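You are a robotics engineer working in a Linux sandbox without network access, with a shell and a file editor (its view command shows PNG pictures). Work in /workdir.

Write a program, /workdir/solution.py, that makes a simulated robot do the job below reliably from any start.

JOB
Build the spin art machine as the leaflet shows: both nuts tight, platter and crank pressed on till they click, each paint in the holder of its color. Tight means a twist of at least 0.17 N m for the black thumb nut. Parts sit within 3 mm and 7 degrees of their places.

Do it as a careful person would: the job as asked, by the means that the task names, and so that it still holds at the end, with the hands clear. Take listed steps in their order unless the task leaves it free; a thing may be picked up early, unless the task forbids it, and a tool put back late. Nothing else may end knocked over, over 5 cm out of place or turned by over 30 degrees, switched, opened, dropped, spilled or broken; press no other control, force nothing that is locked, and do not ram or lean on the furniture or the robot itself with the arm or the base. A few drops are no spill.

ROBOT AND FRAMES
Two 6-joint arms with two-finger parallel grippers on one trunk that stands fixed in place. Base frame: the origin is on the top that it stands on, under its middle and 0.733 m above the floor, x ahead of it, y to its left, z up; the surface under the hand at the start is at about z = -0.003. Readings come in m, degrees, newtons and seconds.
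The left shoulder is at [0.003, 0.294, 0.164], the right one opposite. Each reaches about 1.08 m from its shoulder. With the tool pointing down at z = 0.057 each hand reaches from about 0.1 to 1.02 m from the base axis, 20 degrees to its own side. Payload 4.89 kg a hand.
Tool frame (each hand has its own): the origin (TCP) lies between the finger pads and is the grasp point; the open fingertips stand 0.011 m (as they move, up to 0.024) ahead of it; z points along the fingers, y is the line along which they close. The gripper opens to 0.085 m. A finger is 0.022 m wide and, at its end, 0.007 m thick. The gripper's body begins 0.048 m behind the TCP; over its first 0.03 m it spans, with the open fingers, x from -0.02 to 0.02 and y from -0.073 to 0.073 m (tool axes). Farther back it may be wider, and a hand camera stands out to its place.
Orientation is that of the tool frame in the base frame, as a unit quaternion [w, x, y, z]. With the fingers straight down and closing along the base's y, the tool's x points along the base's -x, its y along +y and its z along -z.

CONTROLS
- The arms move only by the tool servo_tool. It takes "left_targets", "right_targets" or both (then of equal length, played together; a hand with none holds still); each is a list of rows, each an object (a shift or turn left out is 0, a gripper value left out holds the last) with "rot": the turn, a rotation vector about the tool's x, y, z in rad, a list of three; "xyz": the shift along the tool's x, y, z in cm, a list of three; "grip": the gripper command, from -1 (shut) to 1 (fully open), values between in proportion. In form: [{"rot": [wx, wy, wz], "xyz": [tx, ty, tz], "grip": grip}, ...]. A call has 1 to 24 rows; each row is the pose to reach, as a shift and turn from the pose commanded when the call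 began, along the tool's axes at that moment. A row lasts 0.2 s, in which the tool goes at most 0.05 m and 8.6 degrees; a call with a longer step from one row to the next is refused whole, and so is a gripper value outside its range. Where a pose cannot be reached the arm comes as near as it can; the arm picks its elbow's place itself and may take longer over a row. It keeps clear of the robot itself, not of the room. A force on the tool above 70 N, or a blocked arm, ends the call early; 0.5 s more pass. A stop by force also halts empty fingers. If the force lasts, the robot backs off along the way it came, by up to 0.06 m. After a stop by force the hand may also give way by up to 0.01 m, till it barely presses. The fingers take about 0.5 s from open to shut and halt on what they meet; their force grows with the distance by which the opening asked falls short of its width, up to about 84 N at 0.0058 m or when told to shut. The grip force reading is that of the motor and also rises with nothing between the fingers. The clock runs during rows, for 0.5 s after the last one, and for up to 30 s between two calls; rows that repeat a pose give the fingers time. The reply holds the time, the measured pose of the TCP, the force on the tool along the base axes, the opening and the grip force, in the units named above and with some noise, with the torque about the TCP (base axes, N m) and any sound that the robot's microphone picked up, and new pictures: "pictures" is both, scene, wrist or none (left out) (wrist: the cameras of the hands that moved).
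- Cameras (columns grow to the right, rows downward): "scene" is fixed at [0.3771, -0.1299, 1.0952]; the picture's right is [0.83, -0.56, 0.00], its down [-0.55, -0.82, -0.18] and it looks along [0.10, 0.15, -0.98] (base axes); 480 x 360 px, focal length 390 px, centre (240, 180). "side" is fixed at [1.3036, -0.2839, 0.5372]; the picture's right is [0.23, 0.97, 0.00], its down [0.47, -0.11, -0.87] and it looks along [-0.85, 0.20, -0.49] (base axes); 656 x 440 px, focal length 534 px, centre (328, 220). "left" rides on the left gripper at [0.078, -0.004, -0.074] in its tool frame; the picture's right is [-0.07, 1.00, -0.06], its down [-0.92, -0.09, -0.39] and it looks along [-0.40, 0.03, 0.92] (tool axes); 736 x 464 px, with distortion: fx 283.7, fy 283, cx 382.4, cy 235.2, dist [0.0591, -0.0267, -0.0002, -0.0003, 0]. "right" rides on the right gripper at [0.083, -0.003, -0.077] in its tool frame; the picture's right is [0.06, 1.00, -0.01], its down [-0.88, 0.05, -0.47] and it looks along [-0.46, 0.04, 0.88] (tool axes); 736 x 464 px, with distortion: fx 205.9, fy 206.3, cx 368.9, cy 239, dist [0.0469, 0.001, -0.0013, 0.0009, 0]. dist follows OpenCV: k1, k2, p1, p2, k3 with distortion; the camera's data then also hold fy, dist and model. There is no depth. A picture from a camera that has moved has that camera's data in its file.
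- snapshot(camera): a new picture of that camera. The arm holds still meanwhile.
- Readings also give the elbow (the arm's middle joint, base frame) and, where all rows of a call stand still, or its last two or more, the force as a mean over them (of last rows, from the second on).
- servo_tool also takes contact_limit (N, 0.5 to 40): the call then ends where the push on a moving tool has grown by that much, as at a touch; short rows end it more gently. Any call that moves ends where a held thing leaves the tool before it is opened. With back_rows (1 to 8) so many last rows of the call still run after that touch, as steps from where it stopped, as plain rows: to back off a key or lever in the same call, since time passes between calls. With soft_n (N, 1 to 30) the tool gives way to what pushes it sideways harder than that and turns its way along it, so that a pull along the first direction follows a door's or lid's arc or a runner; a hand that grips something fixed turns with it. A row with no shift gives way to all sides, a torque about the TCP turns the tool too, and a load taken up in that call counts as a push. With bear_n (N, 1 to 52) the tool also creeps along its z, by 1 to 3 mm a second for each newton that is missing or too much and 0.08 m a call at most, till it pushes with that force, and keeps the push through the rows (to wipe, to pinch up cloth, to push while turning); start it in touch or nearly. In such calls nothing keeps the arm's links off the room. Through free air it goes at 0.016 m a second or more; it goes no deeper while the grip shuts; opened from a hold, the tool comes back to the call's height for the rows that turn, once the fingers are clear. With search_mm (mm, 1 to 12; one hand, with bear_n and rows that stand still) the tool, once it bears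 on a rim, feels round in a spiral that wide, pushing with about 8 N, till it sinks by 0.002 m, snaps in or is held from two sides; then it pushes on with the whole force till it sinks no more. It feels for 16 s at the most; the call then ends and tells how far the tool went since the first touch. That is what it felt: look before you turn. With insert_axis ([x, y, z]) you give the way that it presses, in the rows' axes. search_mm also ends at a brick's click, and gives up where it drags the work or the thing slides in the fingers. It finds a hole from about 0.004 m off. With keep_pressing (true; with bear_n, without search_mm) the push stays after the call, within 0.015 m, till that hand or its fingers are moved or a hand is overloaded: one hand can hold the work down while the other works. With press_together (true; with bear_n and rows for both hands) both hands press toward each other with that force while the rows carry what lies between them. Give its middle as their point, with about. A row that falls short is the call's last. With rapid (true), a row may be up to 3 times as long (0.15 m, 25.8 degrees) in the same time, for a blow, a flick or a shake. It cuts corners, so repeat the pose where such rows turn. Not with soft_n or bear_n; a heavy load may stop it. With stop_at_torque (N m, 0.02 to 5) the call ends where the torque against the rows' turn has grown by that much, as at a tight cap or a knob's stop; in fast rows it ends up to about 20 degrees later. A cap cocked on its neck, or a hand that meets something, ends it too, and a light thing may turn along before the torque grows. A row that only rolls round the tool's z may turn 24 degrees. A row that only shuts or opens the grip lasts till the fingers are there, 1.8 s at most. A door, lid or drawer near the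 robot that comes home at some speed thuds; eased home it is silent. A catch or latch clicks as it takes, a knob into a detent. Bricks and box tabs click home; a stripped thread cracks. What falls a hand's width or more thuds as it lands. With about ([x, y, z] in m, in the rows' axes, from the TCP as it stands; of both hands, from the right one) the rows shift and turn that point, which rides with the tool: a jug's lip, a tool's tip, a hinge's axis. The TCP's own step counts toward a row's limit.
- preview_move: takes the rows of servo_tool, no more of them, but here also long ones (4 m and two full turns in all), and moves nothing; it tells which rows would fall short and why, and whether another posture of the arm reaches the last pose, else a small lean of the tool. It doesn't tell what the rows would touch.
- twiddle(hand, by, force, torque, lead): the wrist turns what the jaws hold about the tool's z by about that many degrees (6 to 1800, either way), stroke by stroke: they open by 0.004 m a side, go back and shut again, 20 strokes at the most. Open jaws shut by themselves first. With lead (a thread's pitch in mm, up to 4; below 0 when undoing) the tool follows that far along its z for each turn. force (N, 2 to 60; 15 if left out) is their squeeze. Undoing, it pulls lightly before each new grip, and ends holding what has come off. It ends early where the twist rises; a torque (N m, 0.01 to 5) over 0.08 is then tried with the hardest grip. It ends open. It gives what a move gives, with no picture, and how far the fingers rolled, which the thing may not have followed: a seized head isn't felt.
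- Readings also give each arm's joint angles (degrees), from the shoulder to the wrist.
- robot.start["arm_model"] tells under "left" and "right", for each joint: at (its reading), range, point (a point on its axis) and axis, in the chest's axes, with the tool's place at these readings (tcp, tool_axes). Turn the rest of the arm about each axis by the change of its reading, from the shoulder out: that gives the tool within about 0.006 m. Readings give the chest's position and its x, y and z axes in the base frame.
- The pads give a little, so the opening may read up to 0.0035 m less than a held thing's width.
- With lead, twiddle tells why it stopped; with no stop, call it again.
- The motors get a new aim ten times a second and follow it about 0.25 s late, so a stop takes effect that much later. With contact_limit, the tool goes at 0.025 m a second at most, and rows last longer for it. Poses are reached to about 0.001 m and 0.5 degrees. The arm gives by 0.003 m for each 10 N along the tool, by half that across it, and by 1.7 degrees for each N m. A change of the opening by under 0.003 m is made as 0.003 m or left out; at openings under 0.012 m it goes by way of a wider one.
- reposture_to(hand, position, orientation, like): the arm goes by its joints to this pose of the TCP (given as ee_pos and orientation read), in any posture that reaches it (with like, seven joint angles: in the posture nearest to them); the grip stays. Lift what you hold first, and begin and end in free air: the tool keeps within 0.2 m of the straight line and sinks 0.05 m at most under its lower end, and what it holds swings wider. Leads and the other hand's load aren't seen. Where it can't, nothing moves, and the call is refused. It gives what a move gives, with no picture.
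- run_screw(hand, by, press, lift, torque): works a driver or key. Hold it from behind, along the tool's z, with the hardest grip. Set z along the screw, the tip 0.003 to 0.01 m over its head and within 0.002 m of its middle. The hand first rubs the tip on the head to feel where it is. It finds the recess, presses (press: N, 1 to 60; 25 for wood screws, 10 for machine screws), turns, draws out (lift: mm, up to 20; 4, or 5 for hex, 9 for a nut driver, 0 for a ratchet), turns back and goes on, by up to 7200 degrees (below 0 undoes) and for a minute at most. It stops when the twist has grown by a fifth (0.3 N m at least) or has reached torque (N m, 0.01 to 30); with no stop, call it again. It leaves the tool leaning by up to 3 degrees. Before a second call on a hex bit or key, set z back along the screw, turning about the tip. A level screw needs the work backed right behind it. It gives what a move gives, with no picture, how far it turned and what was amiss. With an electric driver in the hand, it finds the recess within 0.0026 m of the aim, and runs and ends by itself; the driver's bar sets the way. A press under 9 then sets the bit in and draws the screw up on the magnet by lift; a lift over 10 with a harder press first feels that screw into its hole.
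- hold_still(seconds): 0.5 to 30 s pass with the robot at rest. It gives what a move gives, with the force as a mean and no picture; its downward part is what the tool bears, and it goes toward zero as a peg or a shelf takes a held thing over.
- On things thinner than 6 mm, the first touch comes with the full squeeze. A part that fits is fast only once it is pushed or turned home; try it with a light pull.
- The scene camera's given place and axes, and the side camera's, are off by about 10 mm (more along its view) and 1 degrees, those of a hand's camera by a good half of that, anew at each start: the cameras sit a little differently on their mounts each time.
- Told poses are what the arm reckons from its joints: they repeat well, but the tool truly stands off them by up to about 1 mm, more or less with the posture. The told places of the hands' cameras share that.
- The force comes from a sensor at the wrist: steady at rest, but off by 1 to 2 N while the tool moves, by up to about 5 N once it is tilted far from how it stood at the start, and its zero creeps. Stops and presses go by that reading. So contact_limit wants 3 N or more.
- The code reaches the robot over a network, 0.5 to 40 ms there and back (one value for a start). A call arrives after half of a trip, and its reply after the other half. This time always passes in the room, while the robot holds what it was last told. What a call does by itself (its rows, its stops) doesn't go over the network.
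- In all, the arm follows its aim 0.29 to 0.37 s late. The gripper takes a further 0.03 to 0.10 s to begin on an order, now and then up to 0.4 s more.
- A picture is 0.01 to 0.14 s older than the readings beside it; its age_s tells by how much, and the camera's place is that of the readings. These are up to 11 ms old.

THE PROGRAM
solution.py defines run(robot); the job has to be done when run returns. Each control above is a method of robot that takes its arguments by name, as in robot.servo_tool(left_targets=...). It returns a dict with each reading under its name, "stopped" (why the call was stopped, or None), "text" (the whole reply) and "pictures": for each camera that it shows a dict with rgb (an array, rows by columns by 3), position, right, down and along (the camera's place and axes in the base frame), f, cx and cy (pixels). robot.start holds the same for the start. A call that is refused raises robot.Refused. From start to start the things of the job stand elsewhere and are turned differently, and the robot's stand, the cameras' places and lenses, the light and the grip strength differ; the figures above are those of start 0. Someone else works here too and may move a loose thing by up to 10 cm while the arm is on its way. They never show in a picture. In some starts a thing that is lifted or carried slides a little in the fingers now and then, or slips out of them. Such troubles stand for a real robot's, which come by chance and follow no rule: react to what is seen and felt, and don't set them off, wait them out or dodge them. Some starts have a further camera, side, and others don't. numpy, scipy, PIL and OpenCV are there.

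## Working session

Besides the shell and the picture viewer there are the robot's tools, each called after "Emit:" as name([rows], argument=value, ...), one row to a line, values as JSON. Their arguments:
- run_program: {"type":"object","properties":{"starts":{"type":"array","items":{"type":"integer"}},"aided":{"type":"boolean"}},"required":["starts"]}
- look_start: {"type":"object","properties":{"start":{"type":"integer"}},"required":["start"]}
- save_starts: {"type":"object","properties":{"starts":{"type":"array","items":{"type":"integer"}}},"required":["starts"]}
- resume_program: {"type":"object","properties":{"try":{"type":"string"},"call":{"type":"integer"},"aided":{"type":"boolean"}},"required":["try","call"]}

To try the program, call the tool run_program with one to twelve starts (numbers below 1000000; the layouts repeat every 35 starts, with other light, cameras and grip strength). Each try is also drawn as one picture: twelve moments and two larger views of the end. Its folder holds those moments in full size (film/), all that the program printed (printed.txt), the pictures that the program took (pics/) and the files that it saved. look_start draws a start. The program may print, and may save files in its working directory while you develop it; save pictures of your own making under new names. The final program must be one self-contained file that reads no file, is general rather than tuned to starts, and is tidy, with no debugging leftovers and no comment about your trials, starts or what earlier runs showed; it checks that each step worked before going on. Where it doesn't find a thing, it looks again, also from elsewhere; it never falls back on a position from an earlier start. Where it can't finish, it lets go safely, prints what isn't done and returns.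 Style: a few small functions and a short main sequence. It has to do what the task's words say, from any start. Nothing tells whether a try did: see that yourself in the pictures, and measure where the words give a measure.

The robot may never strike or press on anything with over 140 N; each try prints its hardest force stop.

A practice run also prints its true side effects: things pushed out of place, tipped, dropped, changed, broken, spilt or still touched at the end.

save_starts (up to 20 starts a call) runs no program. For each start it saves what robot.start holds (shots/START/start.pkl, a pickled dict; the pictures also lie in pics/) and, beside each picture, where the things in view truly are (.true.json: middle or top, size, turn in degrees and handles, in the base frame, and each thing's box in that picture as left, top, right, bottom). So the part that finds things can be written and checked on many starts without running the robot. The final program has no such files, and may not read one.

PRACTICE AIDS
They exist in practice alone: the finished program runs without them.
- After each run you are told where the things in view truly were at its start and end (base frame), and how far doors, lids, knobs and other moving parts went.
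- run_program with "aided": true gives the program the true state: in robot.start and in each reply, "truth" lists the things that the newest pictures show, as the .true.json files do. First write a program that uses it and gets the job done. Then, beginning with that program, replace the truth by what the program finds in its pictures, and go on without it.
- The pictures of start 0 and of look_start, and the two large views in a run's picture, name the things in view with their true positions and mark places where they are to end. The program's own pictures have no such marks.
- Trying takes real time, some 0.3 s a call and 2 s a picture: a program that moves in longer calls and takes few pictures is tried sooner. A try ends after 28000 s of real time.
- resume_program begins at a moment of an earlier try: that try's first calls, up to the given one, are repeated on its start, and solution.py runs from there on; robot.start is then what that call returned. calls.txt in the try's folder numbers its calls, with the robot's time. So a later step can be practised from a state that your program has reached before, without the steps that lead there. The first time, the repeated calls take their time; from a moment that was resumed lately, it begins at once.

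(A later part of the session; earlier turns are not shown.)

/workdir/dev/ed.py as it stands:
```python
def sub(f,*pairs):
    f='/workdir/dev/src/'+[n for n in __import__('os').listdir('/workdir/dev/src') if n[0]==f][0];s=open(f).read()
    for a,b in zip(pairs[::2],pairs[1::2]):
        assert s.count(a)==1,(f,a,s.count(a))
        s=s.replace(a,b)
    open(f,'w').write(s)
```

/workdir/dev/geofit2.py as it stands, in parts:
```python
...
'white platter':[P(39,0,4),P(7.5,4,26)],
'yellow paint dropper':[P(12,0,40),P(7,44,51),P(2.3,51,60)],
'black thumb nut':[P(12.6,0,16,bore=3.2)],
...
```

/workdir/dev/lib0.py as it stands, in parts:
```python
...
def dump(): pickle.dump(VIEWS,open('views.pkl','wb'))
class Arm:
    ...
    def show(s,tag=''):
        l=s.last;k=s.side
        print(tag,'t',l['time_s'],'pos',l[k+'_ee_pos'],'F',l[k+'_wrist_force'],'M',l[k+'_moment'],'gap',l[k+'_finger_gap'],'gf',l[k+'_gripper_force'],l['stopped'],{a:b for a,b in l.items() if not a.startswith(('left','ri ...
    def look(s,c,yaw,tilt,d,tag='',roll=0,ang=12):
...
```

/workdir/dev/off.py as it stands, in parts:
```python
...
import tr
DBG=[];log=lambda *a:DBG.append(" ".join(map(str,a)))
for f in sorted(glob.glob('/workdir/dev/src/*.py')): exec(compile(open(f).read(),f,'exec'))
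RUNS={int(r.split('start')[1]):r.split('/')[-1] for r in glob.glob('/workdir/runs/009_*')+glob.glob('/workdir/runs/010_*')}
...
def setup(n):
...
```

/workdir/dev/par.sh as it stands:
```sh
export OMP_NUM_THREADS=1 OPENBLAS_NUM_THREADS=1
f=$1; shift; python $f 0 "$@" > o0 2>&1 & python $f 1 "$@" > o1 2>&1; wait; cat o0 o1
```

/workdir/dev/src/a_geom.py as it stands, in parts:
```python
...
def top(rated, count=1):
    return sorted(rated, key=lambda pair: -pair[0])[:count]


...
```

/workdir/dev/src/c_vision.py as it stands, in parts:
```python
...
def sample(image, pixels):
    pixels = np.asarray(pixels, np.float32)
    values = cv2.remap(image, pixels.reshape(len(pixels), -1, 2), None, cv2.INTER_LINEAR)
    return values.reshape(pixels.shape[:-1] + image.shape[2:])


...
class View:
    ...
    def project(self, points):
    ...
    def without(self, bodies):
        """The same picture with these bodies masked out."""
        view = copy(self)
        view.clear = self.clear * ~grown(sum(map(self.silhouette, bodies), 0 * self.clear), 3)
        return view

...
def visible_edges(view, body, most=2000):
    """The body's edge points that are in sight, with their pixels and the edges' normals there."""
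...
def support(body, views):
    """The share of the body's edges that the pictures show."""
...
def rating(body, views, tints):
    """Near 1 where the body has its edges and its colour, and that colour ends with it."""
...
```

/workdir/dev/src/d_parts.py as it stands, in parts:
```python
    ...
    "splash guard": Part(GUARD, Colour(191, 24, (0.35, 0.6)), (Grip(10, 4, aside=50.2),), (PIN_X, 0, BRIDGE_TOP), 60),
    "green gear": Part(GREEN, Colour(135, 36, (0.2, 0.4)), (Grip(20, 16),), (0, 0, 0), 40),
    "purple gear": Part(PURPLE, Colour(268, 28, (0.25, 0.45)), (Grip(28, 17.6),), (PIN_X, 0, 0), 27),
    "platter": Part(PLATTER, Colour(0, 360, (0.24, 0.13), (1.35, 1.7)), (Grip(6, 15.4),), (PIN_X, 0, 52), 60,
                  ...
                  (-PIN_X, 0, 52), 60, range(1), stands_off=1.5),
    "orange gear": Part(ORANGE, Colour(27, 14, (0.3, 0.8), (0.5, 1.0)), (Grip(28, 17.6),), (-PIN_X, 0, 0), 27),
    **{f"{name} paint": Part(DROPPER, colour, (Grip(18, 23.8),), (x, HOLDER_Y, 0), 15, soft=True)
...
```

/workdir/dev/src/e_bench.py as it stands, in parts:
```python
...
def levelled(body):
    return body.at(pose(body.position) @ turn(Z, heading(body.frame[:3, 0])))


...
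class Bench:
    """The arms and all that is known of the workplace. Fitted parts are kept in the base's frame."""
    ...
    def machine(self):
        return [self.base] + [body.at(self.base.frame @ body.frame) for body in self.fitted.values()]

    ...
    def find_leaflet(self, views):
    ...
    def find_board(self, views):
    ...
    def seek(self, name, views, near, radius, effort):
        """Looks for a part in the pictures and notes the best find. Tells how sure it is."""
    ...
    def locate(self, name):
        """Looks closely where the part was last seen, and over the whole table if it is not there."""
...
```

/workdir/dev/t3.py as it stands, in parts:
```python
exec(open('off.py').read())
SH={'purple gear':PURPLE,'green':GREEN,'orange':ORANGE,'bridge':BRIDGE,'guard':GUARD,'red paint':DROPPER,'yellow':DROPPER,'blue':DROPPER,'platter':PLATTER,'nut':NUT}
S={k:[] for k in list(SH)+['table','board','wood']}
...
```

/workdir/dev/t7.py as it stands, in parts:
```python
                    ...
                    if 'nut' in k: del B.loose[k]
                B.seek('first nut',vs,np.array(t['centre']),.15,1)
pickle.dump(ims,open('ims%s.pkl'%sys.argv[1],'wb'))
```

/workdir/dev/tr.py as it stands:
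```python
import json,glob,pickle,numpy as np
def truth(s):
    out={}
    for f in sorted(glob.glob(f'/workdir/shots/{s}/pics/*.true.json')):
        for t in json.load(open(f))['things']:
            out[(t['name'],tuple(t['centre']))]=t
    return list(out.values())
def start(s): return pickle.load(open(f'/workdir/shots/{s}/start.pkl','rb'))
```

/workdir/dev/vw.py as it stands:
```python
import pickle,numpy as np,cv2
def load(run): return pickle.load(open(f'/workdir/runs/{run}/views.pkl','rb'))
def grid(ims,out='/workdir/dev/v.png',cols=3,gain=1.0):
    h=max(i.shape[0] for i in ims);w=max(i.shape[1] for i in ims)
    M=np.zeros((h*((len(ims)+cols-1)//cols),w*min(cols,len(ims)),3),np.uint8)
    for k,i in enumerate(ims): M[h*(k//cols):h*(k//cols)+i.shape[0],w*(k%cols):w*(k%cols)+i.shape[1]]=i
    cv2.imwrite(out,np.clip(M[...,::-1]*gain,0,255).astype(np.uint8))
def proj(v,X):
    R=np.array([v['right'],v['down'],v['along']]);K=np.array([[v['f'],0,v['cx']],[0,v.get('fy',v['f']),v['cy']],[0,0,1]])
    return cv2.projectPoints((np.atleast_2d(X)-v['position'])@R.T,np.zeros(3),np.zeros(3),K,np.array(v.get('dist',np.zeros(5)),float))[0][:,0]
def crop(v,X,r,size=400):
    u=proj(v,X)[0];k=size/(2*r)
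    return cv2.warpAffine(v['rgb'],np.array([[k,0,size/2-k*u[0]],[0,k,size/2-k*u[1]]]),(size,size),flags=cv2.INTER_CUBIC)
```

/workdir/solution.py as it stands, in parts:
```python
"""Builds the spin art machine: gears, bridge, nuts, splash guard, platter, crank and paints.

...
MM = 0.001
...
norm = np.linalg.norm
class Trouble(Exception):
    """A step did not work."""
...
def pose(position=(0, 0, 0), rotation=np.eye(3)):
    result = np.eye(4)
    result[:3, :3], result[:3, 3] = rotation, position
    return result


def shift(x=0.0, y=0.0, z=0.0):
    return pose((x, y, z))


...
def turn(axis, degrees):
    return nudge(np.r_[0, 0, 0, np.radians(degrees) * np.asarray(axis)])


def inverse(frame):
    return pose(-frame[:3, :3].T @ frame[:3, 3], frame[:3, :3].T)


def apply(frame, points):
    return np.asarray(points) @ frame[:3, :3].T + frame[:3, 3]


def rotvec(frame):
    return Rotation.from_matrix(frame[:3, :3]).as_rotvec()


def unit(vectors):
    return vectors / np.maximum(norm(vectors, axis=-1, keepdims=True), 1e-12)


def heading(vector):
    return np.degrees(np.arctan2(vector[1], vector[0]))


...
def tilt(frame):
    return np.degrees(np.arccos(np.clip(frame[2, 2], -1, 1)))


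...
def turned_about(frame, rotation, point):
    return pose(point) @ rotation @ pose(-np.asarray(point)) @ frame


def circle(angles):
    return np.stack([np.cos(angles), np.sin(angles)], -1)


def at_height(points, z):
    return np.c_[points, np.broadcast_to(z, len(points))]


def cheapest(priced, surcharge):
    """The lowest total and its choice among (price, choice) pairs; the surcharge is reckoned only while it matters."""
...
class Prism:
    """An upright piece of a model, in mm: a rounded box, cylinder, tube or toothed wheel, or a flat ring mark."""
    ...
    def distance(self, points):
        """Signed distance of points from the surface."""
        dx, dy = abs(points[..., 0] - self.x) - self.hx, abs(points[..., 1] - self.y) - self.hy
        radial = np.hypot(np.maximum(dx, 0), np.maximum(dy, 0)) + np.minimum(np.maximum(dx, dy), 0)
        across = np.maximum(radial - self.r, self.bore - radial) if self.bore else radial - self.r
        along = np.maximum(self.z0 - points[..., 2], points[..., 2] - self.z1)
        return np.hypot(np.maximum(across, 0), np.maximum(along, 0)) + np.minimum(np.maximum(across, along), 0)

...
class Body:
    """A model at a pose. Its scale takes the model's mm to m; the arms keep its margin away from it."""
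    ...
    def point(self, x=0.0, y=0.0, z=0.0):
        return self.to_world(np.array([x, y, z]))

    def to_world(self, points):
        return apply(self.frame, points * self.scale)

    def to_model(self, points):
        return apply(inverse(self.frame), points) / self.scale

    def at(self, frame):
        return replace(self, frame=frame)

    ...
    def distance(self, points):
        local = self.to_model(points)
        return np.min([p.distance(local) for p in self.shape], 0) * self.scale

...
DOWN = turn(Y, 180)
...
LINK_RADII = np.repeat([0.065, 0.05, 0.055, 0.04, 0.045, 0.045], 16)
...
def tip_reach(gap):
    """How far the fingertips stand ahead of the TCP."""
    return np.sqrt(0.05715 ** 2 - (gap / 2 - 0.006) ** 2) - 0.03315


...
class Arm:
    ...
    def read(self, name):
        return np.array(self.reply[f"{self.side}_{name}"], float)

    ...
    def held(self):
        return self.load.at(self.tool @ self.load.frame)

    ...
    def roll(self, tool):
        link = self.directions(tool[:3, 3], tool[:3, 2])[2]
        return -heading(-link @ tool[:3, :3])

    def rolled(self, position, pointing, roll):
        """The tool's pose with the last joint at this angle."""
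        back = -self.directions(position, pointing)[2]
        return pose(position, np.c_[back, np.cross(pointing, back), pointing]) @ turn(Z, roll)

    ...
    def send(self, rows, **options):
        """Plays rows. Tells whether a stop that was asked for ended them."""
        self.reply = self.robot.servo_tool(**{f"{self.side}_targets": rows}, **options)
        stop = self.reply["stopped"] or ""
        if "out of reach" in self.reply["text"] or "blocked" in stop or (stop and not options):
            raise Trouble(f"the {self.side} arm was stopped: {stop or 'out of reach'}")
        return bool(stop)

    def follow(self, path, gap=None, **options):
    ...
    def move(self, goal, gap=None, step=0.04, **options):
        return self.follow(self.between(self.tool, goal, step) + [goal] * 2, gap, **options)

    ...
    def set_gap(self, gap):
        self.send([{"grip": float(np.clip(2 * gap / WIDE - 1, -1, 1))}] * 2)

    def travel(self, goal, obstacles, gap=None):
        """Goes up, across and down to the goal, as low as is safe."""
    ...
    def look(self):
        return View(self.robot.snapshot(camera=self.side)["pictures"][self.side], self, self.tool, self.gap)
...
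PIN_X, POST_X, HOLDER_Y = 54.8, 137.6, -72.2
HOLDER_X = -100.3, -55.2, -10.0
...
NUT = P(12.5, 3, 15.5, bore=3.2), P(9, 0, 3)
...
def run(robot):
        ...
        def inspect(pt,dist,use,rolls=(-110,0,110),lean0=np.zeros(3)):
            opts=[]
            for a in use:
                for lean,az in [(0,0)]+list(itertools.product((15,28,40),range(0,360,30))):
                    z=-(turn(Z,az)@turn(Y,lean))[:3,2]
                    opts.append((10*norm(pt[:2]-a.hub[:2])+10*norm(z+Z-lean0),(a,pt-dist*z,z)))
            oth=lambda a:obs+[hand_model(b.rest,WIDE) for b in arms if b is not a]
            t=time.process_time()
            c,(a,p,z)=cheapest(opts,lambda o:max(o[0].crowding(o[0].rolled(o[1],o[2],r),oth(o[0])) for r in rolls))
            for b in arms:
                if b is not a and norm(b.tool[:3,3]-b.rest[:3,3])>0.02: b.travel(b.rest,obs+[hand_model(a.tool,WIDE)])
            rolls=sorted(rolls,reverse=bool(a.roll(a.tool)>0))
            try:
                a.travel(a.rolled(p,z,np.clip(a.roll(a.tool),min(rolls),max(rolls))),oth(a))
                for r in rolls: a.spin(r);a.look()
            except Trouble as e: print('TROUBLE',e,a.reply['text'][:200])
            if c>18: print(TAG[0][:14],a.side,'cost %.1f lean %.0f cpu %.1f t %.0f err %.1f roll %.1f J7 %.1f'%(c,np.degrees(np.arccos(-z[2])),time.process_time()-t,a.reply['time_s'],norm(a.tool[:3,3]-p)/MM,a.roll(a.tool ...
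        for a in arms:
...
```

View /workdir/dev/v.png

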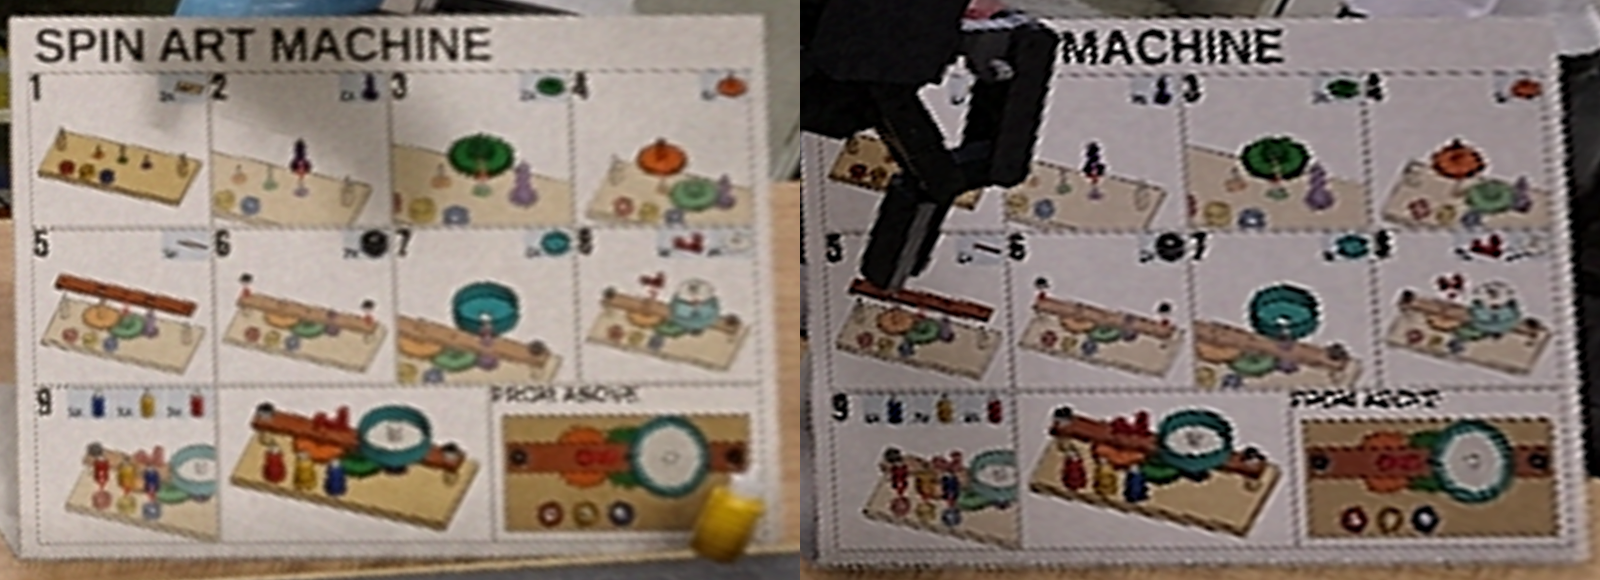

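```bash
cd /workdir/dev; cat > src/f_job.py <<'E'
# ---------------------------------------------------------------- taking and setting down

PITCHES = [0] + [sign * by for by in (12, 24, 35, 45, 54, 62, 75, 90, 110, 135) for sign in (1, -1)]
APPROACH, PLAY, TOUCH = 0.04, 0.01, 6
IN_HAND = (0.002, 0.002, 0.004, 0.05, 0.15, 0.05)


def holds(body, grip):
    """The tool's poses on a grip, each with its pitch against the part's axis and a price for being off centre."""
    first, reach = heading(body.frame[2]) * (grip.step < 180), tip_reach(grip.width * body.scale)
    for yaw, pitch in itertools.product(first + np.arange(0, 360, grip.step), PITCHES):
        for inset in (4, 7.5, 11, 14) if pitch else (11,):
            height = grip.z * body.scale + inset * MM * abs(np.sin(np.radians(pitch)))
            crossing = shift(x=grip.x * body.scale) @ turn(Z, yaw) @ shift(y=grip.aside * body.scale, z=height)
            back = shift(x=np.sign(pitch) * (11 - inset) * MM, z=0.004 * (abs(pitch) > 62) - reach)
            yield body.frame @ crossing @ DOWN @ turn(Y, pitch) @ back, pitch, abs(inset - max(4, 11 - abs(pitch) / 8)) / 8


def can_fit(part, grip, pitch):
    return grip is part.grips[0] and abs(pitch) <= 45


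def plan_seat(bench, arm, load, gap):
    """The price of the best turn at which this arm can put a part that it holds so on its seat, and that turn."""
    obstacles = [body for body in bench.obstacles(arm) if body.name != load.name]
    tools = {yaw: bench.seat(load.name) @ turn(Z, yaw) @ inverse(load.frame) for yaw in PARTS[load.name].turns}
    middle = bench.base.point(y=-40)
    return cheapest([(abs(arm.roll(tool)) / 400 - 4 * (middle - tool[:3, 3]) @ tool[:3, 0] + 1, yaw)
                     for yaw, tool in tools.items()],
                    lambda yaw: 3 * sum(arm.crowding(shift(z=z) @ tools[yaw], obstacles, gap) for z in (0, 0.06)))


def plan_grasp(bench, body):
    """The arm, the tool's pose, the grip and the pitch with which to take a part."""
    part, seat_prices, choices = PARTS[body.name], {}, []
    obstacles = {arm: [replace(b, margin=0) if b is body else b for b in bench.obstacles(arm)] for arm in bench.arms}
    for grip in part.grips:
        for tool, pitch, price in holds(body, grip):
            price += tilt(tool @ DOWN) / 50 + abs(pitch) / 25 + 8 * abs(tool[2, 1]) + bench.random.uniform(0, 0.3)
            price += 6 * (not can_fit(part, grip, pitch)) + 12 * (not -40 < pitch < 63)
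            choices += [(price + 10 * norm(tool[:2, 3] - arm.hub[:2]), (arm, tool, grip, pitch))
                        for arm in bench.arms if tilt(tool @ DOWN) < 63 and abs(tool[2, 1]) < 0.55]

    def surcharge(choice):
        arm, tool, grip, pitch = choice
        gap, load = grip.width * body.scale + PLAY, body.at(inverse(tool) @ body.frame)
        price = 3 * arm.crowding(tool, obstacles[arm], gap)
        if price > 30:
            return 3 * price
        if can_fit(part, grip, pitch):
            key = arm, pitch, len(part.turns) == 1 and load.frame[0, 0] > 0
            if key not in seat_prices:
                seat_prices[key] = min(7, plan_seat(bench, arm, load, gap)[0])
            price += seat_prices[key]
        return price + 3 * arm.crowding(tool @ shift(z=-APPROACH), obstacles[arm], gap)

    c, choice = cheapest(choices, surcharge)
    log('grasp', body.name, 'at', body.position.round(4), 'tilt %.0f' % tilt(body.frame), choice[0].side, 'cost %.1f' % c, 'pitch', choice[3], 'tooltilt %.0f' % tilt(choice[1] @ DOWN), 'gripz', choice[2].z, 'crowd %.1f' % choice[0].crowding(choice[1], obstacles[choice[0]], choice[2].width * body.scale + PLAY))  #D
    return choice


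def pick(bench, name):
    """Takes a loose part. Gives the arm, and whether the part can go to its seat as it is held."""
    part, body = PARTS[name], bench.locate(name)
    arm, tool, grip, pitch = plan_grasp(bench, body)
    width = grip.width * body.scale
    bench.go(arm, tool @ shift(z=-APPROACH), width + PLAY)
    view = arm.look()
    seen = fit(body, [view], (3, 2, 2), (0.001, 0.001))
    log('  before grasp %.2f' % rating(seen, [view], [part.colour(view)]), ((seen.position - body.position) / MM).round(1), view=view, bodies=[body])  #D
    if rating(seen, [view], [part.colour(view)]) < 0.25 or norm(seen.position - body.position) > 0.003:
        raise Trouble(f"the {name} has moved")
    if arm.move(tool, step=0.004, contact_limit=TOUCH):
        raise Trouble(f"the fingers met something on their way to the {name}")
    arm.set_gap(width - 0.0025 if part.soft else 0)
    log('  gap %.1f of %.1f' % (arm.gap / MM, width / MM), arm.read('gripper_force'), arm.read('wrist_force'))  #D
    if not max(0.0015, width - 0.0045) < arm.gap < width + 0.0025:
        raise Trouble(f"the fingers missed the {name}")
    arm.load = bench.loose.pop(name).at(inverse(tool) @ body.frame)
    arm.load_seen = None
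    watch_load(arm)
    arm.move(shift(z=0.03) @ tool, step=0.01)
    return arm, can_fit(part, grip, pitch) and plan_seat(bench, arm, arm.load, width + PLAY)[0] < 7


def watch_load(arm):
    """Takes a picture and follows the held part, which may slide or turn between the pads."""
    view, before = arm.look(), arm.load_seen or arm.load
    tint = PARTS[before.name].colour(view)
    fits = []
    for drop, pitch in itertools.product((0, 0.004, 0.008, -0.004), (0, -10, 10)):
        body = before.at(shift(z=-drop) @ arm.tool @ turned_about(before.frame, turn(Y, pitch), 0.015 * Z))
        body = fit(body, [view], slack=IN_HAND, about=arm.tool)
        fits.append((rating(body, [view], [tint]) - 0.08 * bool(fits), body))
        if fits[0][0] > SURE or not arm.load_seen:
            break
    sureness, body = top(fits)[0]
    seen = body.at(inverse(arm.tool) @ body.frame)
    slide = shift(z=-0.015) @ seen.frame @ inverse(before.frame) @ shift(z=0.015)
    log('  load %.2f/%.2f' % (fits[0][0], sureness), (slide[:3, 3] / MM).round(1), np.degrees(rotvec(slide)).round(1), 'gap %.1f' % (arm.gap / MM), view=view, bodies=[body])  #D
    if sureness < 0.2:
        raise Trouble(f"the {before.name} does not sit right in the fingers")
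    if not arm.load_seen:
        arm.load_seen = seen
    elif norm(view.project(body.points()) - view.project(apply(arm.tool, before.points())), axis=1).mean() > 1.5:
        log('  SLID')  #D
        arm.load, arm.load_seen = arm.load.at(seen.frame @ inverse(before.frame) @ arm.load.frame), seen
    return view


def release(arm):
    """Opens the fingers a little and draws them back."""
    arm.load = None
    arm.set_gap(arm.gap + PLAY)
    arm.move(arm.tool @ shift(z=-APPROACH), step=0.01)


def set_down(bench, arm):
    """Puts the held part on a free spot of the board: upright if the hold allows it, else lying."""
    load, obstacles, choices = arm.load, bench.obstacles(arm), []
    things = [body for body in bench.things()]
    spots = bench.board.to_world(at_height(bench.random.uniform(-1, 1, (600, 2)) * (370, 115), 0))
    room = np.min([body.distance(spots) for body in things], 0).clip(0, 0.12)
    prices = 10 * norm(spots - bench.base.position, axis=1) - 100 * room
    for tip in 0, 90, -90:
        rest = pose(rotation=load.frame[:3, :3].T) @ turn(Y, tip) @ pose(rotation=load.frame[:3, :3])
        rest = pose(-np.r_[load.at(rest).middle[:2], load.at(rest).points()[:, 2].min()]) @ rest
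        lean = tilt(rest @ inverse(load.frame) @ DOWN)
        choices += [(prices[i] + 30 * bool(tip) + 100 * (lean > 66), pose(spots[i]) @ turn(Z, yaw) @ rest)
                    for i in np.argsort(prices)[:60:3] for yaw in range(0, 360, 20)]

    def surcharge(frame):
        tool, points = frame @ inverse(load.frame), load.at(frame).points()
        again = arm.rolled(load.at(frame).middle + 0.03 * Z, -unit(Z + frame[:3, 2]), 0)
        price = sum(max(0, 0.03 - body.distance(points).min()) for body in things)
        price += bench.board.distance(at_height(points[:, :2], bench.board.position[2])).max()
        return price / MM + 3 * arm.crowding(tool, obstacles, arm.gap + PLAY) + min(20, arm.crowding(again, obstacles))

    c, frame = cheapest(choices, surcharge)
    tool = frame @ inverse(load.frame)
    log('set down', load.name, frame[:3, 3].round(3), 'cost %.1f tilt %.0f tooltilt %.0f' % (c, tilt(frame), tilt(tool @ DOWN)))  #D
    bench.go(arm, shift(z=0.025) @ tool)
    arm.move(shift(z=-0.001) @ tool, step=0.002, contact_limit=4)
    log('  at %.1f' % ((arm.tool[2, 3] - tool[2, 3]) / MM), arm.read('wrist_force'))  #D
    bench.loose[load.name] = load.at(frame)
    release(arm)


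# ---------------------------------------------------------------- building

def insert(bench, arm):
    """Lowers the held part onto its seat; feels for the hole, or turns the teeth into mesh, where it is held up."""
    name, part = arm.load.name, PARTS[arm.load.name]
    free, home = part.entry - part.seat[2], part.stands_off + 2

    def over(height):
        return shift(z=height * MM) @ bench.seat(name) @ turn(Z, yaw) @ inverse(arm.load.frame)

    def height():
        return (arm.held.position[2] - bench.seat(name)[2, 3]) / bench.base.scale

    for _ in range(3):
        yaw = plan_seat(bench, arm, arm.load, arm.gap + PLAY)[1]
        bench.go(arm, over(free + 22))
        if bench.track_base(arm, [watch_load(arm)]):
            arm.move(over(free + 5), step=0.01)
            if bench.track_base(arm, [watch_load(arm)]):
                break
    else:
        raise Trouble("the base is not to be made out")
    arm.move(over(free + 3), step=0.01)
    for attempt in range(5):
        arm.move(shift(z=(home - 3.5 - height()) * bench.base.scale) @ arm.tool, step=0.002, contact_limit=TOUCH)
        log('  lowered to %.1f' % height(), arm.read('wrist_force'), 'off', ((arm.held.position - bench.seat(name)[:3, 3]) / MM)[:2].round(1))  #D
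        if height() < home:
            return
        down = (-arm.tool[2, :3]).tolist()
        if "gear" in name and height() < 14:
            turns = (1 + attempt / 2) * np.r_[0:9:1.5, 9:-9:-1.5, -9:1:3]
            arm.follow([turned_about(arm.tool, turn(Z, by), arm.held.position) for by in turns], bear_n=4)
        else:
            arm.send([{}] * 2, bear_n=10, search_mm=3, insert_axis=down)
        log('  felt to %.1f' % height(), arm.reply['stopped'], 'off', ((arm.held.position - bench.seat(name)[:3, 3]) / MM)[:2].round(1))  #D
    raise Trouble(f"the {name} does not go down on its seat")


def place(bench, name):
    """Brings a part to its seat, by way of the board as often as it takes to hold it right."""
    for _ in range(5):
        arm, ready = pick(bench, name)
        if ready:
            arm.clicks = 0
            insert(bench, arm)
            bench.loose[name] = arm.held
            release(arm)
            return bench.confirm(name, arm)
        set_down(bench, arm)
    raise Trouble(f"the {name} cannot be held right")


def reach_over(bench, point, gap, rolls):
    """Brings the arm that suits best over a point, fingers down, with room at the first of the rolls that has it."""
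    position = point + tip_reach(gap) * Z
    choices = [(10 * norm(point[:2] - arm.hub[:2]), (arm, span)) for arm in bench.arms for span in rolls]
    c, (arm, span) = cheapest(choices, lambda choice: max(choice[0].crowding(
        choice[0].rolled(position, -Z, roll), bench.obstacles(choice[0]), gap) for roll in choice[1]))
    log('reach over', arm.side, 'cost %.1f' % c, span)  #D
    local = bench.base.to_model(position)
    for _ in range(3):
        bench.go(arm, arm.rolled(bench.base.to_world(local) + 0.03 * Z, -Z, span[0]), gap)
        if bench.track_base(arm, [arm.look()]):
            return arm, arm.rolled(bench.base.to_world(local), -Z, span[0])
    raise Trouble("the base is not to be made out")


def touch(bench, arm, tool):
    """Feels for a top with the shut fingers, near this pose. Gives its height in the base's model."""
    arm.move(shift(z=0.008) @ tool, 0, step=0.01)
    idle = arm.read("wrist_force")[2]
    arm.move(shift(z=-0.01) @ tool, step=0.001, contact_limit=4)
    give = 0.0003 * abs(arm.read("wrist_force")[2] - idle)
    return bench.base.to_model(apply(arm.tool, tip_reach(0) * Z))[2] + 0 * give


def press_home(bench, name):
    """Presses on the part's hub, harder and harder, till it clicks."""
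    top_z = PARTS[name].seat[2] + max(piece.z1 for piece in PARTS[name].shape if not piece.x)
    arm, tool = reach_over(bench, bench.base.point(*PARTS[name].seat[:2], top_z + 1), 0,
                           [(roll,) for roll in (0, 45, -45, 90, -90)])
    before = touch(bench, arm, tool)
    log('  top at %.2f' % (before - top_z), arm.read('wrist_force'), 'clicks', [a.clicks for a in bench.arms])  #D
    for force in 20, 35, 45, 52, 52:
        if not arm.clicks:
            arm.send([{}] * 8, bear_n=force)
            log('  pressed', force, arm.read('wrist_force'), arm.reply.get('heard'))  #D
    after = touch(bench, arm, tool)
    log('  top at %.2f' % (after - top_z), arm.read('wrist_force'))  #D
    arm.move(shift(z=0.04) @ tool, step=0.02)
    if not arm.clicks and before - after < 0.8:
        raise Trouble(f"the {name} has not clicked")


def hold_base(bench, worker, x):
    """The other hand presses on the bridge, away from the post at x, so that the base cannot turn."""
    arm = next(other for other in bench.arms if other is not worker)
    obstacles = bench.obstacles(arm)[:-1] + [worker.envelope()]
    choices = [(10 * norm(lean + Z) - 5 * share, arm.rolled(bench.base.point(-share * x, 0, BRIDGE_TOP + 8)
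                                                            - tip_reach(0) * lean, lean, roll))
               for share in (0.66, 0.18) for lean in LEANS for roll in range(-150, 151, 30)]
    c, tool = cheapest(choices, lambda choice: arm.crowding(choice, obstacles, 0))
    log('hold', arm.side, 'cost %.1f tilt %.0f' % (c, tilt(tool @ DOWN)))  #D
    arm.travel(shift(z=0.005) @ tool, obstacles, 0)
    if not arm.move(shift(z=-0.015) @ tool, step=0.002, contact_limit=12):
        raise Trouble("the holding hand finds no bridge")
    log('  holds with', arm.read('wrist_force'))  #D
    return arm, obstacles


def tighten(bench, name):
    """Runs a nut down its post till it takes the twist, while the other hand holds the machine."""
    x, _, seat_z = PARTS[name].seat
    arm, tool = reach_over(bench, bench.base.point(x, 0, seat_z + NUT[0].z1 + 6), 0, [(-75, 0, 75, 140, -140)])
    rise = touch(bench, arm, tool) - seat_z - NUT[0].z1
    log('  nut stands off %.2f' % rise)  #D
    arm.move(shift(z=0.012) @ tool, step=0.01)
    arm.set_gap(0.034)
    grip = shift(z=(rise - NUT[0].z1 - 1) * bench.base.scale + tip_reach(0.024) - tip_reach(0)) @ tool
    if rise < -3 or arm.move(grip, step=0.003, contact_limit=TOUCH):
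        raise Trouble(f"the {name} is not on its post")
    holder, obstacles = hold_base(bench, arm, x)
    for _ in range(6):
        arm.reply = arm.robot.twiddle(hand=arm.side, by=1800, force=20, torque=0.25, lead=1)
        log('  twiddle', arm.reply.get('fingers rolled'), arm.reply.get('strokes'), arm.reply['stopped'], 'sunk %.1f' % ((grip[2, 3] - arm.tool[2, 3]) / MM), arm.reply.get('heard'), arm.reply[holder.side + '_wrist_force'])  #D
        if arm.reply["stopped"]:
            break
    tight = "torque asked" in str(arm.reply["stopped"])
    arm.move(shift(z=0.012) @ tool, step=0.01)
    holder.move(holder.tool @ shift(z=-APPROACH), step=0.02)
    holder.travel(holder.rest, obstacles)
    arm.set_gap(0)
    rise = touch(bench, arm, tool) - seat_z - NUT[0].z1
    log('  nut stands off %.2f' % rise)  #D
    arm.move(shift(z=0.03) @ tool, step=0.02)
    if not tight or abs(rise) > 2:
        raise Trouble(f"the {name} is not tight")


def back_off(bench):
    """After a mishap: sets down what is held, and frees and lifts the fingers."""
    for arm in sorted(bench.arms, key=lambda a: bool(a.load)):
        if arm.load and arm.gap > 0.002:
            arm.move(shift(z=0.05) @ arm.tool, step=0.005)
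            set_down(bench, arm)
        elif arm.load:
            bench.loose[arm.load.name] = arm.held.at(shift(z=bench.board.position[2] - arm.held.position[2]) @ arm.held.frame)
            release(arm)
        elif arm.tool[2, 3] < bench.base.position[2] + 0.12:
            release(arm)


def persist(bench, step, *arguments):
    """Tries a step till it works."""
    for attempt in range(7):
        try:
            if attempt:
                back_off(bench)
            return step(bench, *arguments)
        except (Trouble, bench.arms[0].robot.Refused) as trouble:
            print(f"Trying again: {trouble}")
            log('TROUBLE', trouble, '|', [a.reply['text'][-200:] for a in bench.arms if a.reply['stopped'] or 'reach' in a.reply['text']])  #D
    raise Trouble("too many mishaps")


def assemble(bench, name, finish):
    if name in bench.fitted:
        bench.confirm(name)
    else:
        place(bench, name)
    if finish:
        finish(bench, name)


STEPS = {"purple gear": None, "green gear": None, "orange gear": None, "bridge": None,
         "first nut": tighten, "second nut": tighten, "splash guard": None, "crank": press_home, "platter": press_home,
         "red paint": None, "yellow paint": None, "blue paint": None}


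def run(robot):
    bench, left_to_do = Bench(robot), list(STEPS)
    hook(robot, bench, left_to_do)  #D
    try:
        if not bench.loose:  #D
            persist(bench, Bench.get_to_know)  #U
        while left_to_do:
            log('=====', left_to_do[0], save=(bench, left_to_do))  #D
            persist(bench, assemble, left_to_do[0], STEPS[left_to_do[0]])
            left_to_do.pop(0)
    except Trouble:
        with suppress(Trouble):
            persist(bench, back_off)
    for arm in bench.arms:
        with suppress(Trouble):
            persist(bench, Bench.park, arm)
    print(f"Not done: {', '.join(left_to_do)}." if left_to_do else "The spin art machine is built.")
E
python - <<'E'
from ed import sub
sub('a',"from copy import copy\n","from contextlib import suppress\nfrom copy import copy\n","from scipy.optimize import least_squares\n","")
sub('b',"self.load, self.rest, self.clicks = None, self.tool, 0","self.load, self.load_seen, self.rest, self.clicks = None, None, self.tool, 0",
'''    def crowding(self''','''    def envelope(self):
        """The room that the arm takes while its hand rolls where it is."""
        links = zip(self.links(self.tool)[::3] / MM, LINK_RADII[::3] / MM)
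        x, y, z = self.tool[:3, 3] / MM
        hand = Prism(70, z, z + 280, x, y), Prism(115, z + 55, z + 125, x, y)
        return Body("arm", hand + tuple(Prism(r, z - r, z + r, x, y) for (x, y, z), r in links), margin=0.03)

    def crowding(self''')
sub('e','''    def track_base(self, arm, view):
        """Follows the base, which slides easily, in a close picture; looks for it anew if it has gone far."""
        view = view.without(self.machine()[1:] + ([arm.held] if arm.load else []))
        base = fit(self.base, [view], (8, 5, 3, 2, 2), LEVEL)
''','''    def seat(self, name):
        return self.base.frame @ pose(np.multiply(self.seats[name], self.base.scale))

    def confirm(self, name, arm=None):
        """Looks whether a part sits on its seat, and notes it as fitted or as loose."""
        body = self.loose.pop(name, None) or self.fitted.pop(name).at(self.seat(name))
        views = self.inspect(body.middle, 0.11 + 0.4 * np.ptp(body.points(), axis=0).max(), arm and [arm], (-70, 70))
        yaw = heading((inverse(self.base.frame) @ body.frame)[:3, 0])
        self.loose[name] = body
        self.track_base(views[0].arm, [view.without([body]) for view in views])
        ideal = body.at(shift(z=PARTS[name].stands_off * MM) @ self.seat(name) @ turn(Z, yaw))
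        body = fit(ideal, views, slack=(0.01, 0.01, 0.01, 0, 0, 0.2))
        off = (body.position - ideal.position) / MM
        sureness = rating(body, views, [PARTS[name].colour(view) for view in views])
        log('  confirm %.2f' % sureness, off.round(1), view=views[0], bodies=[body, self.base])  #D
        if sureness < 0.25 or norm(off[:2]) > 2.5 or off[2] > 3:
            raise Trouble(f"the {name} is not on its seat")
        self.fitted[name] = self.loose.pop(name).at(inverse(self.base.frame) @ ideal.frame)

    def track_base(self, arm, views):
        """Follows the base, which slides easily, in close pictures; looks for it anew if it has gone far."""
        views = [view.without(self.machine()[1:] + ([arm.held] if arm.load else [])) for view in views]
        base = fit(self.base, views, (8, 5, 3, 2, 2), LEVEL)
''',"support(base, [view])))  #D","support(base, views)), view=views[0], bodies=[base])  #D","if support(base, [view]) >","if support(base, views) >",
'''        self.random = np.random.default_rng(0)
''','''        self.seats = {name: part.seat for name, part in PARTS.items()}
        self.random = np.random.default_rng(0)
''',
'''    def look_over_ends(self''','''    def match_holders(self, views):
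        """Gives each paint the holder of its colour."""
        for name in (name for name in PARTS if "paint" in name):
            tints = [PARTS[name].colour(view) * view.clear for view in views]
            rims = {x: self.base.to_world(at_height(14 * circle(np.arange(12)) + (x, HOLDER_Y), 14)) for x in HOLDER_X}
            shown = {x: sum(sample(tint, view.project(rim)).sum() for view, tint in zip(views, tints))
                     for x, rim in rims.items()}
            log('holder', name, {x: round(v) for x, v in shown.items()})  #D
            self.seats[name] = max(shown, key=shown.get), HOLDER_Y, 0

    def look_over_ends(self''',
"        self.find_board(views)\n","        self.find_board(views)\n        self.match_holders(views)\n")
E
cat > prelude.py <<'E'
import pickle, time, base64, traceback
DEV = dict(robot=None, n=0, t=0, calls=0, truth={})
def log(*a, view=None, bodies=(), save=None):
    tag = ''
    if view is not None:
        DEV['n'] += 1; tag = ' [o%03d]' % DEV['n']; k = 1.5
        im = cv2.resize(np.clip(view.image * 1.4, 0, 255).astype('u1'), None, fx=k, fy=k, interpolation=cv2.INTER_CUBIC)
        for b in bodies:
            for u in (visible_edges(view, b)[1] + .5) * k - .5: cv2.circle(im, (int(u[0] * 4), int(u[1] * 4)), 4, (255, 0, 255) if 'purple' not in b.name else (0, 255, 0), -1, shift=2)
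        cv2.imwrite('o%03d.jpg' % DEV['n'], im[..., ::-1])
    if save:
        b, todo = save; pk = lambda o: (o.frame.tolist(), float(o.scale))
        st = dict(todo=todo, base=pk(b.base), board=pk(b.board), leaflet=pk(b.leaflet), seats=b.seats, loose={k: pk(v) for k, v in b.loose.items()}, fitted={k: pk(v) for k, v in b.fitted.items()}, arms=[(x.mount.tolist(), x.grey.tolist(), x.rest.tolist()) for x in b.arms])
        open('state%d.txt' % DEV['calls'], 'w').write(repr(st))
        if todo[0] == STOP: raise SystemExit
    with open('log.txt', 'a') as f: f.write('%4d %4.0f %s%s\n' % (DEV['calls'], DEV['t'], ' '.join(map(str, a)), tag))
class Spy:
    def __init__(s, r): s.r = r
    def __getattr__(s, k):
        f = getattr(s.r, k)
        if k in ('start', 'Refused'): return f
        def g(**kw):
            q = f(**kw); DEV['calls'] += 1; DEV['t'] = q.get('time_s') or DEV['t']
            if q.get('heard'): log('    heard', q['heard'])
            for t in q.get('truth') or []:
                if not any(w in t['name'] for w in 'gear nut guard crank platter dropper base leaflet board'.split()): continue
                key = (t['name'], tuple(t['centre']), t.get('tilt'), t.get('yaw'))
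                if key not in DEV['truth']:
                    DEV['truth'][key] = 1; log('        T', *key)
            return q
        return g
def hook(robot, b, todo):
    for a in b.arms: a.robot = Spy(robot)
    if STATE:
        st = STATE; todo[:] = st['todo']; b.seats = st['seats']
        for k in 'base', 'board', 'leaflet': setattr(b, k, replace(getattr(b, k), frame=np.array(st[k][0]), scale=st[k][1]))
        for k in 'loose', 'fitted': setattr(b, k, {n: Body(n, PARTS[n].shape, np.array(v[0]), v[1]) for n, v in st[k].items()})
        for a, v in zip(b.arms, st['arms']): a.mount, a.grey, a.rest = map(np.array, v)
E
cat > build.py <<'E'
import glob,sys,re
o=dict(a.split('=',1) for a in sys.argv[1:] if '=' in a)
s='\n\n\n'.join(open(f).read().strip('\n') for f in sorted(glob.glob('/workdir/dev/src/*.py')))+'\n'
if 'final' in sys.argv:
    L=[]
    for l in s.split('\n'):
        if l.endswith('#D'): continue
        if l.endswith('  #U'): l=l[4:-4]
        L.append(re.sub(r'^(\s+)c, ',r'\1_, ',l))
    s='\n'.join(L)
else:
    s+='\n\n'+open('/workdir/dev/prelude.py').read()+'STOP = %r\nSTATE = %s\n'%(o.get('stop'),open(o['state']).read() if 'state' in o else None)
compile(s,'s','exec');open(o.get('out','/workdir/solution.py'),'w').write(s);print(s.count('\n'),'lines')
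E
sed -i 's/DBG=\[\];log=lambda \*a:/DBG=[];log=lambda *a,**k:/' off.py
python build.py; python -m pyflakes ../solution.py 2>&1 | head
```

```text
1414 lines
python3.13: No module named pyflakes
```

```bash
cd /workdir/dev; cat > t11.py <<'E'
# planning test: caches benches
exec(open('off.py').read())
import os
for n in (sorted(RUNS) if len(sys.argv)<3 else eval(sys.argv[2]))[int(sys.argv[1])::2]:
    class R: start=tr.start(n)
    B=Bench(R);f='cal/bench%d.pkl'%n
    if not os.path.exists(f):
        V,T,arms,base,board,C=setup(n);B.arms=list(arms.values());B.base=levelled(base);S=[v for v in V if v.tag in('high','cal','survey')]
        B.find_leaflet(S);B.find_board(S);B.match_holders(S);print(DBG[-3:])
        nuts=sorted([t for t in T if 'nut' in t['name']],key=lambda t:B.base.to_model(np.array(t['centre']))[0])
        for name in PARTS:
            t=nuts['second' in name] if 'nut' in name else [t for t in T if name in t['name']][0]
            vs=[v for v in V if v.tag==t['name']+' %.3f %.3f'%tuple(t['centre'][:2])] or S
            B.seek(name,vs,np.array(t['centre']),.035,1)
        pickle.dump((B.base,B.board,B.leaflet,B.loose,[a.rest for a in B.arms]),open(f,'wb'))
    B.base,B.board,B.leaflet,B.loose,rests=pickle.load(open(f,'rb'))
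    for a,r in zip(B.arms,rests): a.rest=r
    for name in STEPS:
        t0=time.time();body=B.loose[name];arm,tool,grip,pitch=plan_grasp(B,body);t1=time.time();line=DBG[-1].split('] ')[-1]
        load=B.loose.pop(name).at(inverse(tool)@body.frame);gap=grip.width*body.scale
        c=plan_seat(B,arm,load,gap+PLAY)[0] if can_fit(PARTS[name],grip,pitch) else 99
        if c>=7:
            arm.load=load;arm.reply=dict(arm.reply);arm.reply[arm.side+'_finger_gap']=gap;B.go=lambda *a:1/0
            try: set_down(B,arm)
            except ZeroDivisionError: line+=' || '+DBG[-1].split('] ')[-1]
            arm.load=None
        if pitch or c>=3 or t1-t0>3 or 'crowd 0.0' not in line: print(n,name,line,'seat %.1f'%c,'%.0f+%.0fs'%(t1-t0,time.time()-t1),flush=True)
        B.fitted[name]=body.at(inverse(B.base.frame)@B.seat(name))
E
time bash par.sh t11.py
```

```text
['holder red paint {-100.3: 204, -55.2: 0, -10.0: 0}', 'holder yellow paint {-100.3: 0, -55.2: 181, -10.0: 0}', 'holder blue paint {-100.3: 0, -55.2: 0, -10.0: 257}']
1 orange gear tilt 0 right cost 683.5 pitch 62 tooltilt 62 gripz 28 crowd 74.0 || cost -2.7 tilt 0 tooltilt 62 seat 99.0 4+3s
1 first nut tilt 0 right cost 9.2 pitch 45 tooltilt 45 gripz 4 crowd 0.0 seat 1.6 2+0s
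1 crank tilt 91 left cost 19.3 pitch 62 tooltilt 29 gripz 10 crowd 0.0 || cost -9.3 tilt 0 tooltilt 62 seat 99.0 1+0s
Traceback (most recent call last):
  File "/workdir/dev/t11.py", line 8, in <module>
    V,T,arms,base,board,C=setup(n);B.arms=list(arms.values());B.base=levelled(base);S=[v for v in V if v.tag in('high','cal','survey')]
                          ~~~~~^^^
  File "<string>", line 28, in setup
  File "<string>", line 9, in data
TypeError: 'Body' object is not callable
['holder red paint {-100.3: 211, -55.2: 0, -10.0: 0}', 'holder yellow paint {-100.3: 0, -55.2: 174, -10.0: 0}', 'holder blue paint {-100.3: 0, -55.2: 0, -10.0: 251}']
2 bridge tilt 0 left cost 13.1 pitch 45 tooltilt 45 gripz 2 crowd 0.0 seat 1.2 1+0s
2 crank tilt 90 right cost 16.3 pitch 45 tooltilt 45 gripz 10 crowd 0.0 || cost -9.2 tilt 0 tooltilt 45 seat 99.0 0+0s
2 blue paint tilt 87 left cost 30.6 pitch -110 tooltilt 23 gripz 18 crowd 0.0 || cost 20.8 tilt 90 tooltilt 20 seat 99.0 0+0s
Traceback (most recent call last):
  File "/workdir/dev/t11.py", line 8, in <module>
    V,T,arms,base,board,C=setup(n);B.arms=list(arms.values());B.base=levelled(base);S=[v for v in V if v.tag in('high','cal','survey')]
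                          ~~~~~^^^
  File "<string>", line 28, in setup
  File "<string>", line 9, in data
TypeError: 'Body' object is not callable
real	0m43.179s
user	1m12.224s
sys	0m7.094s
```

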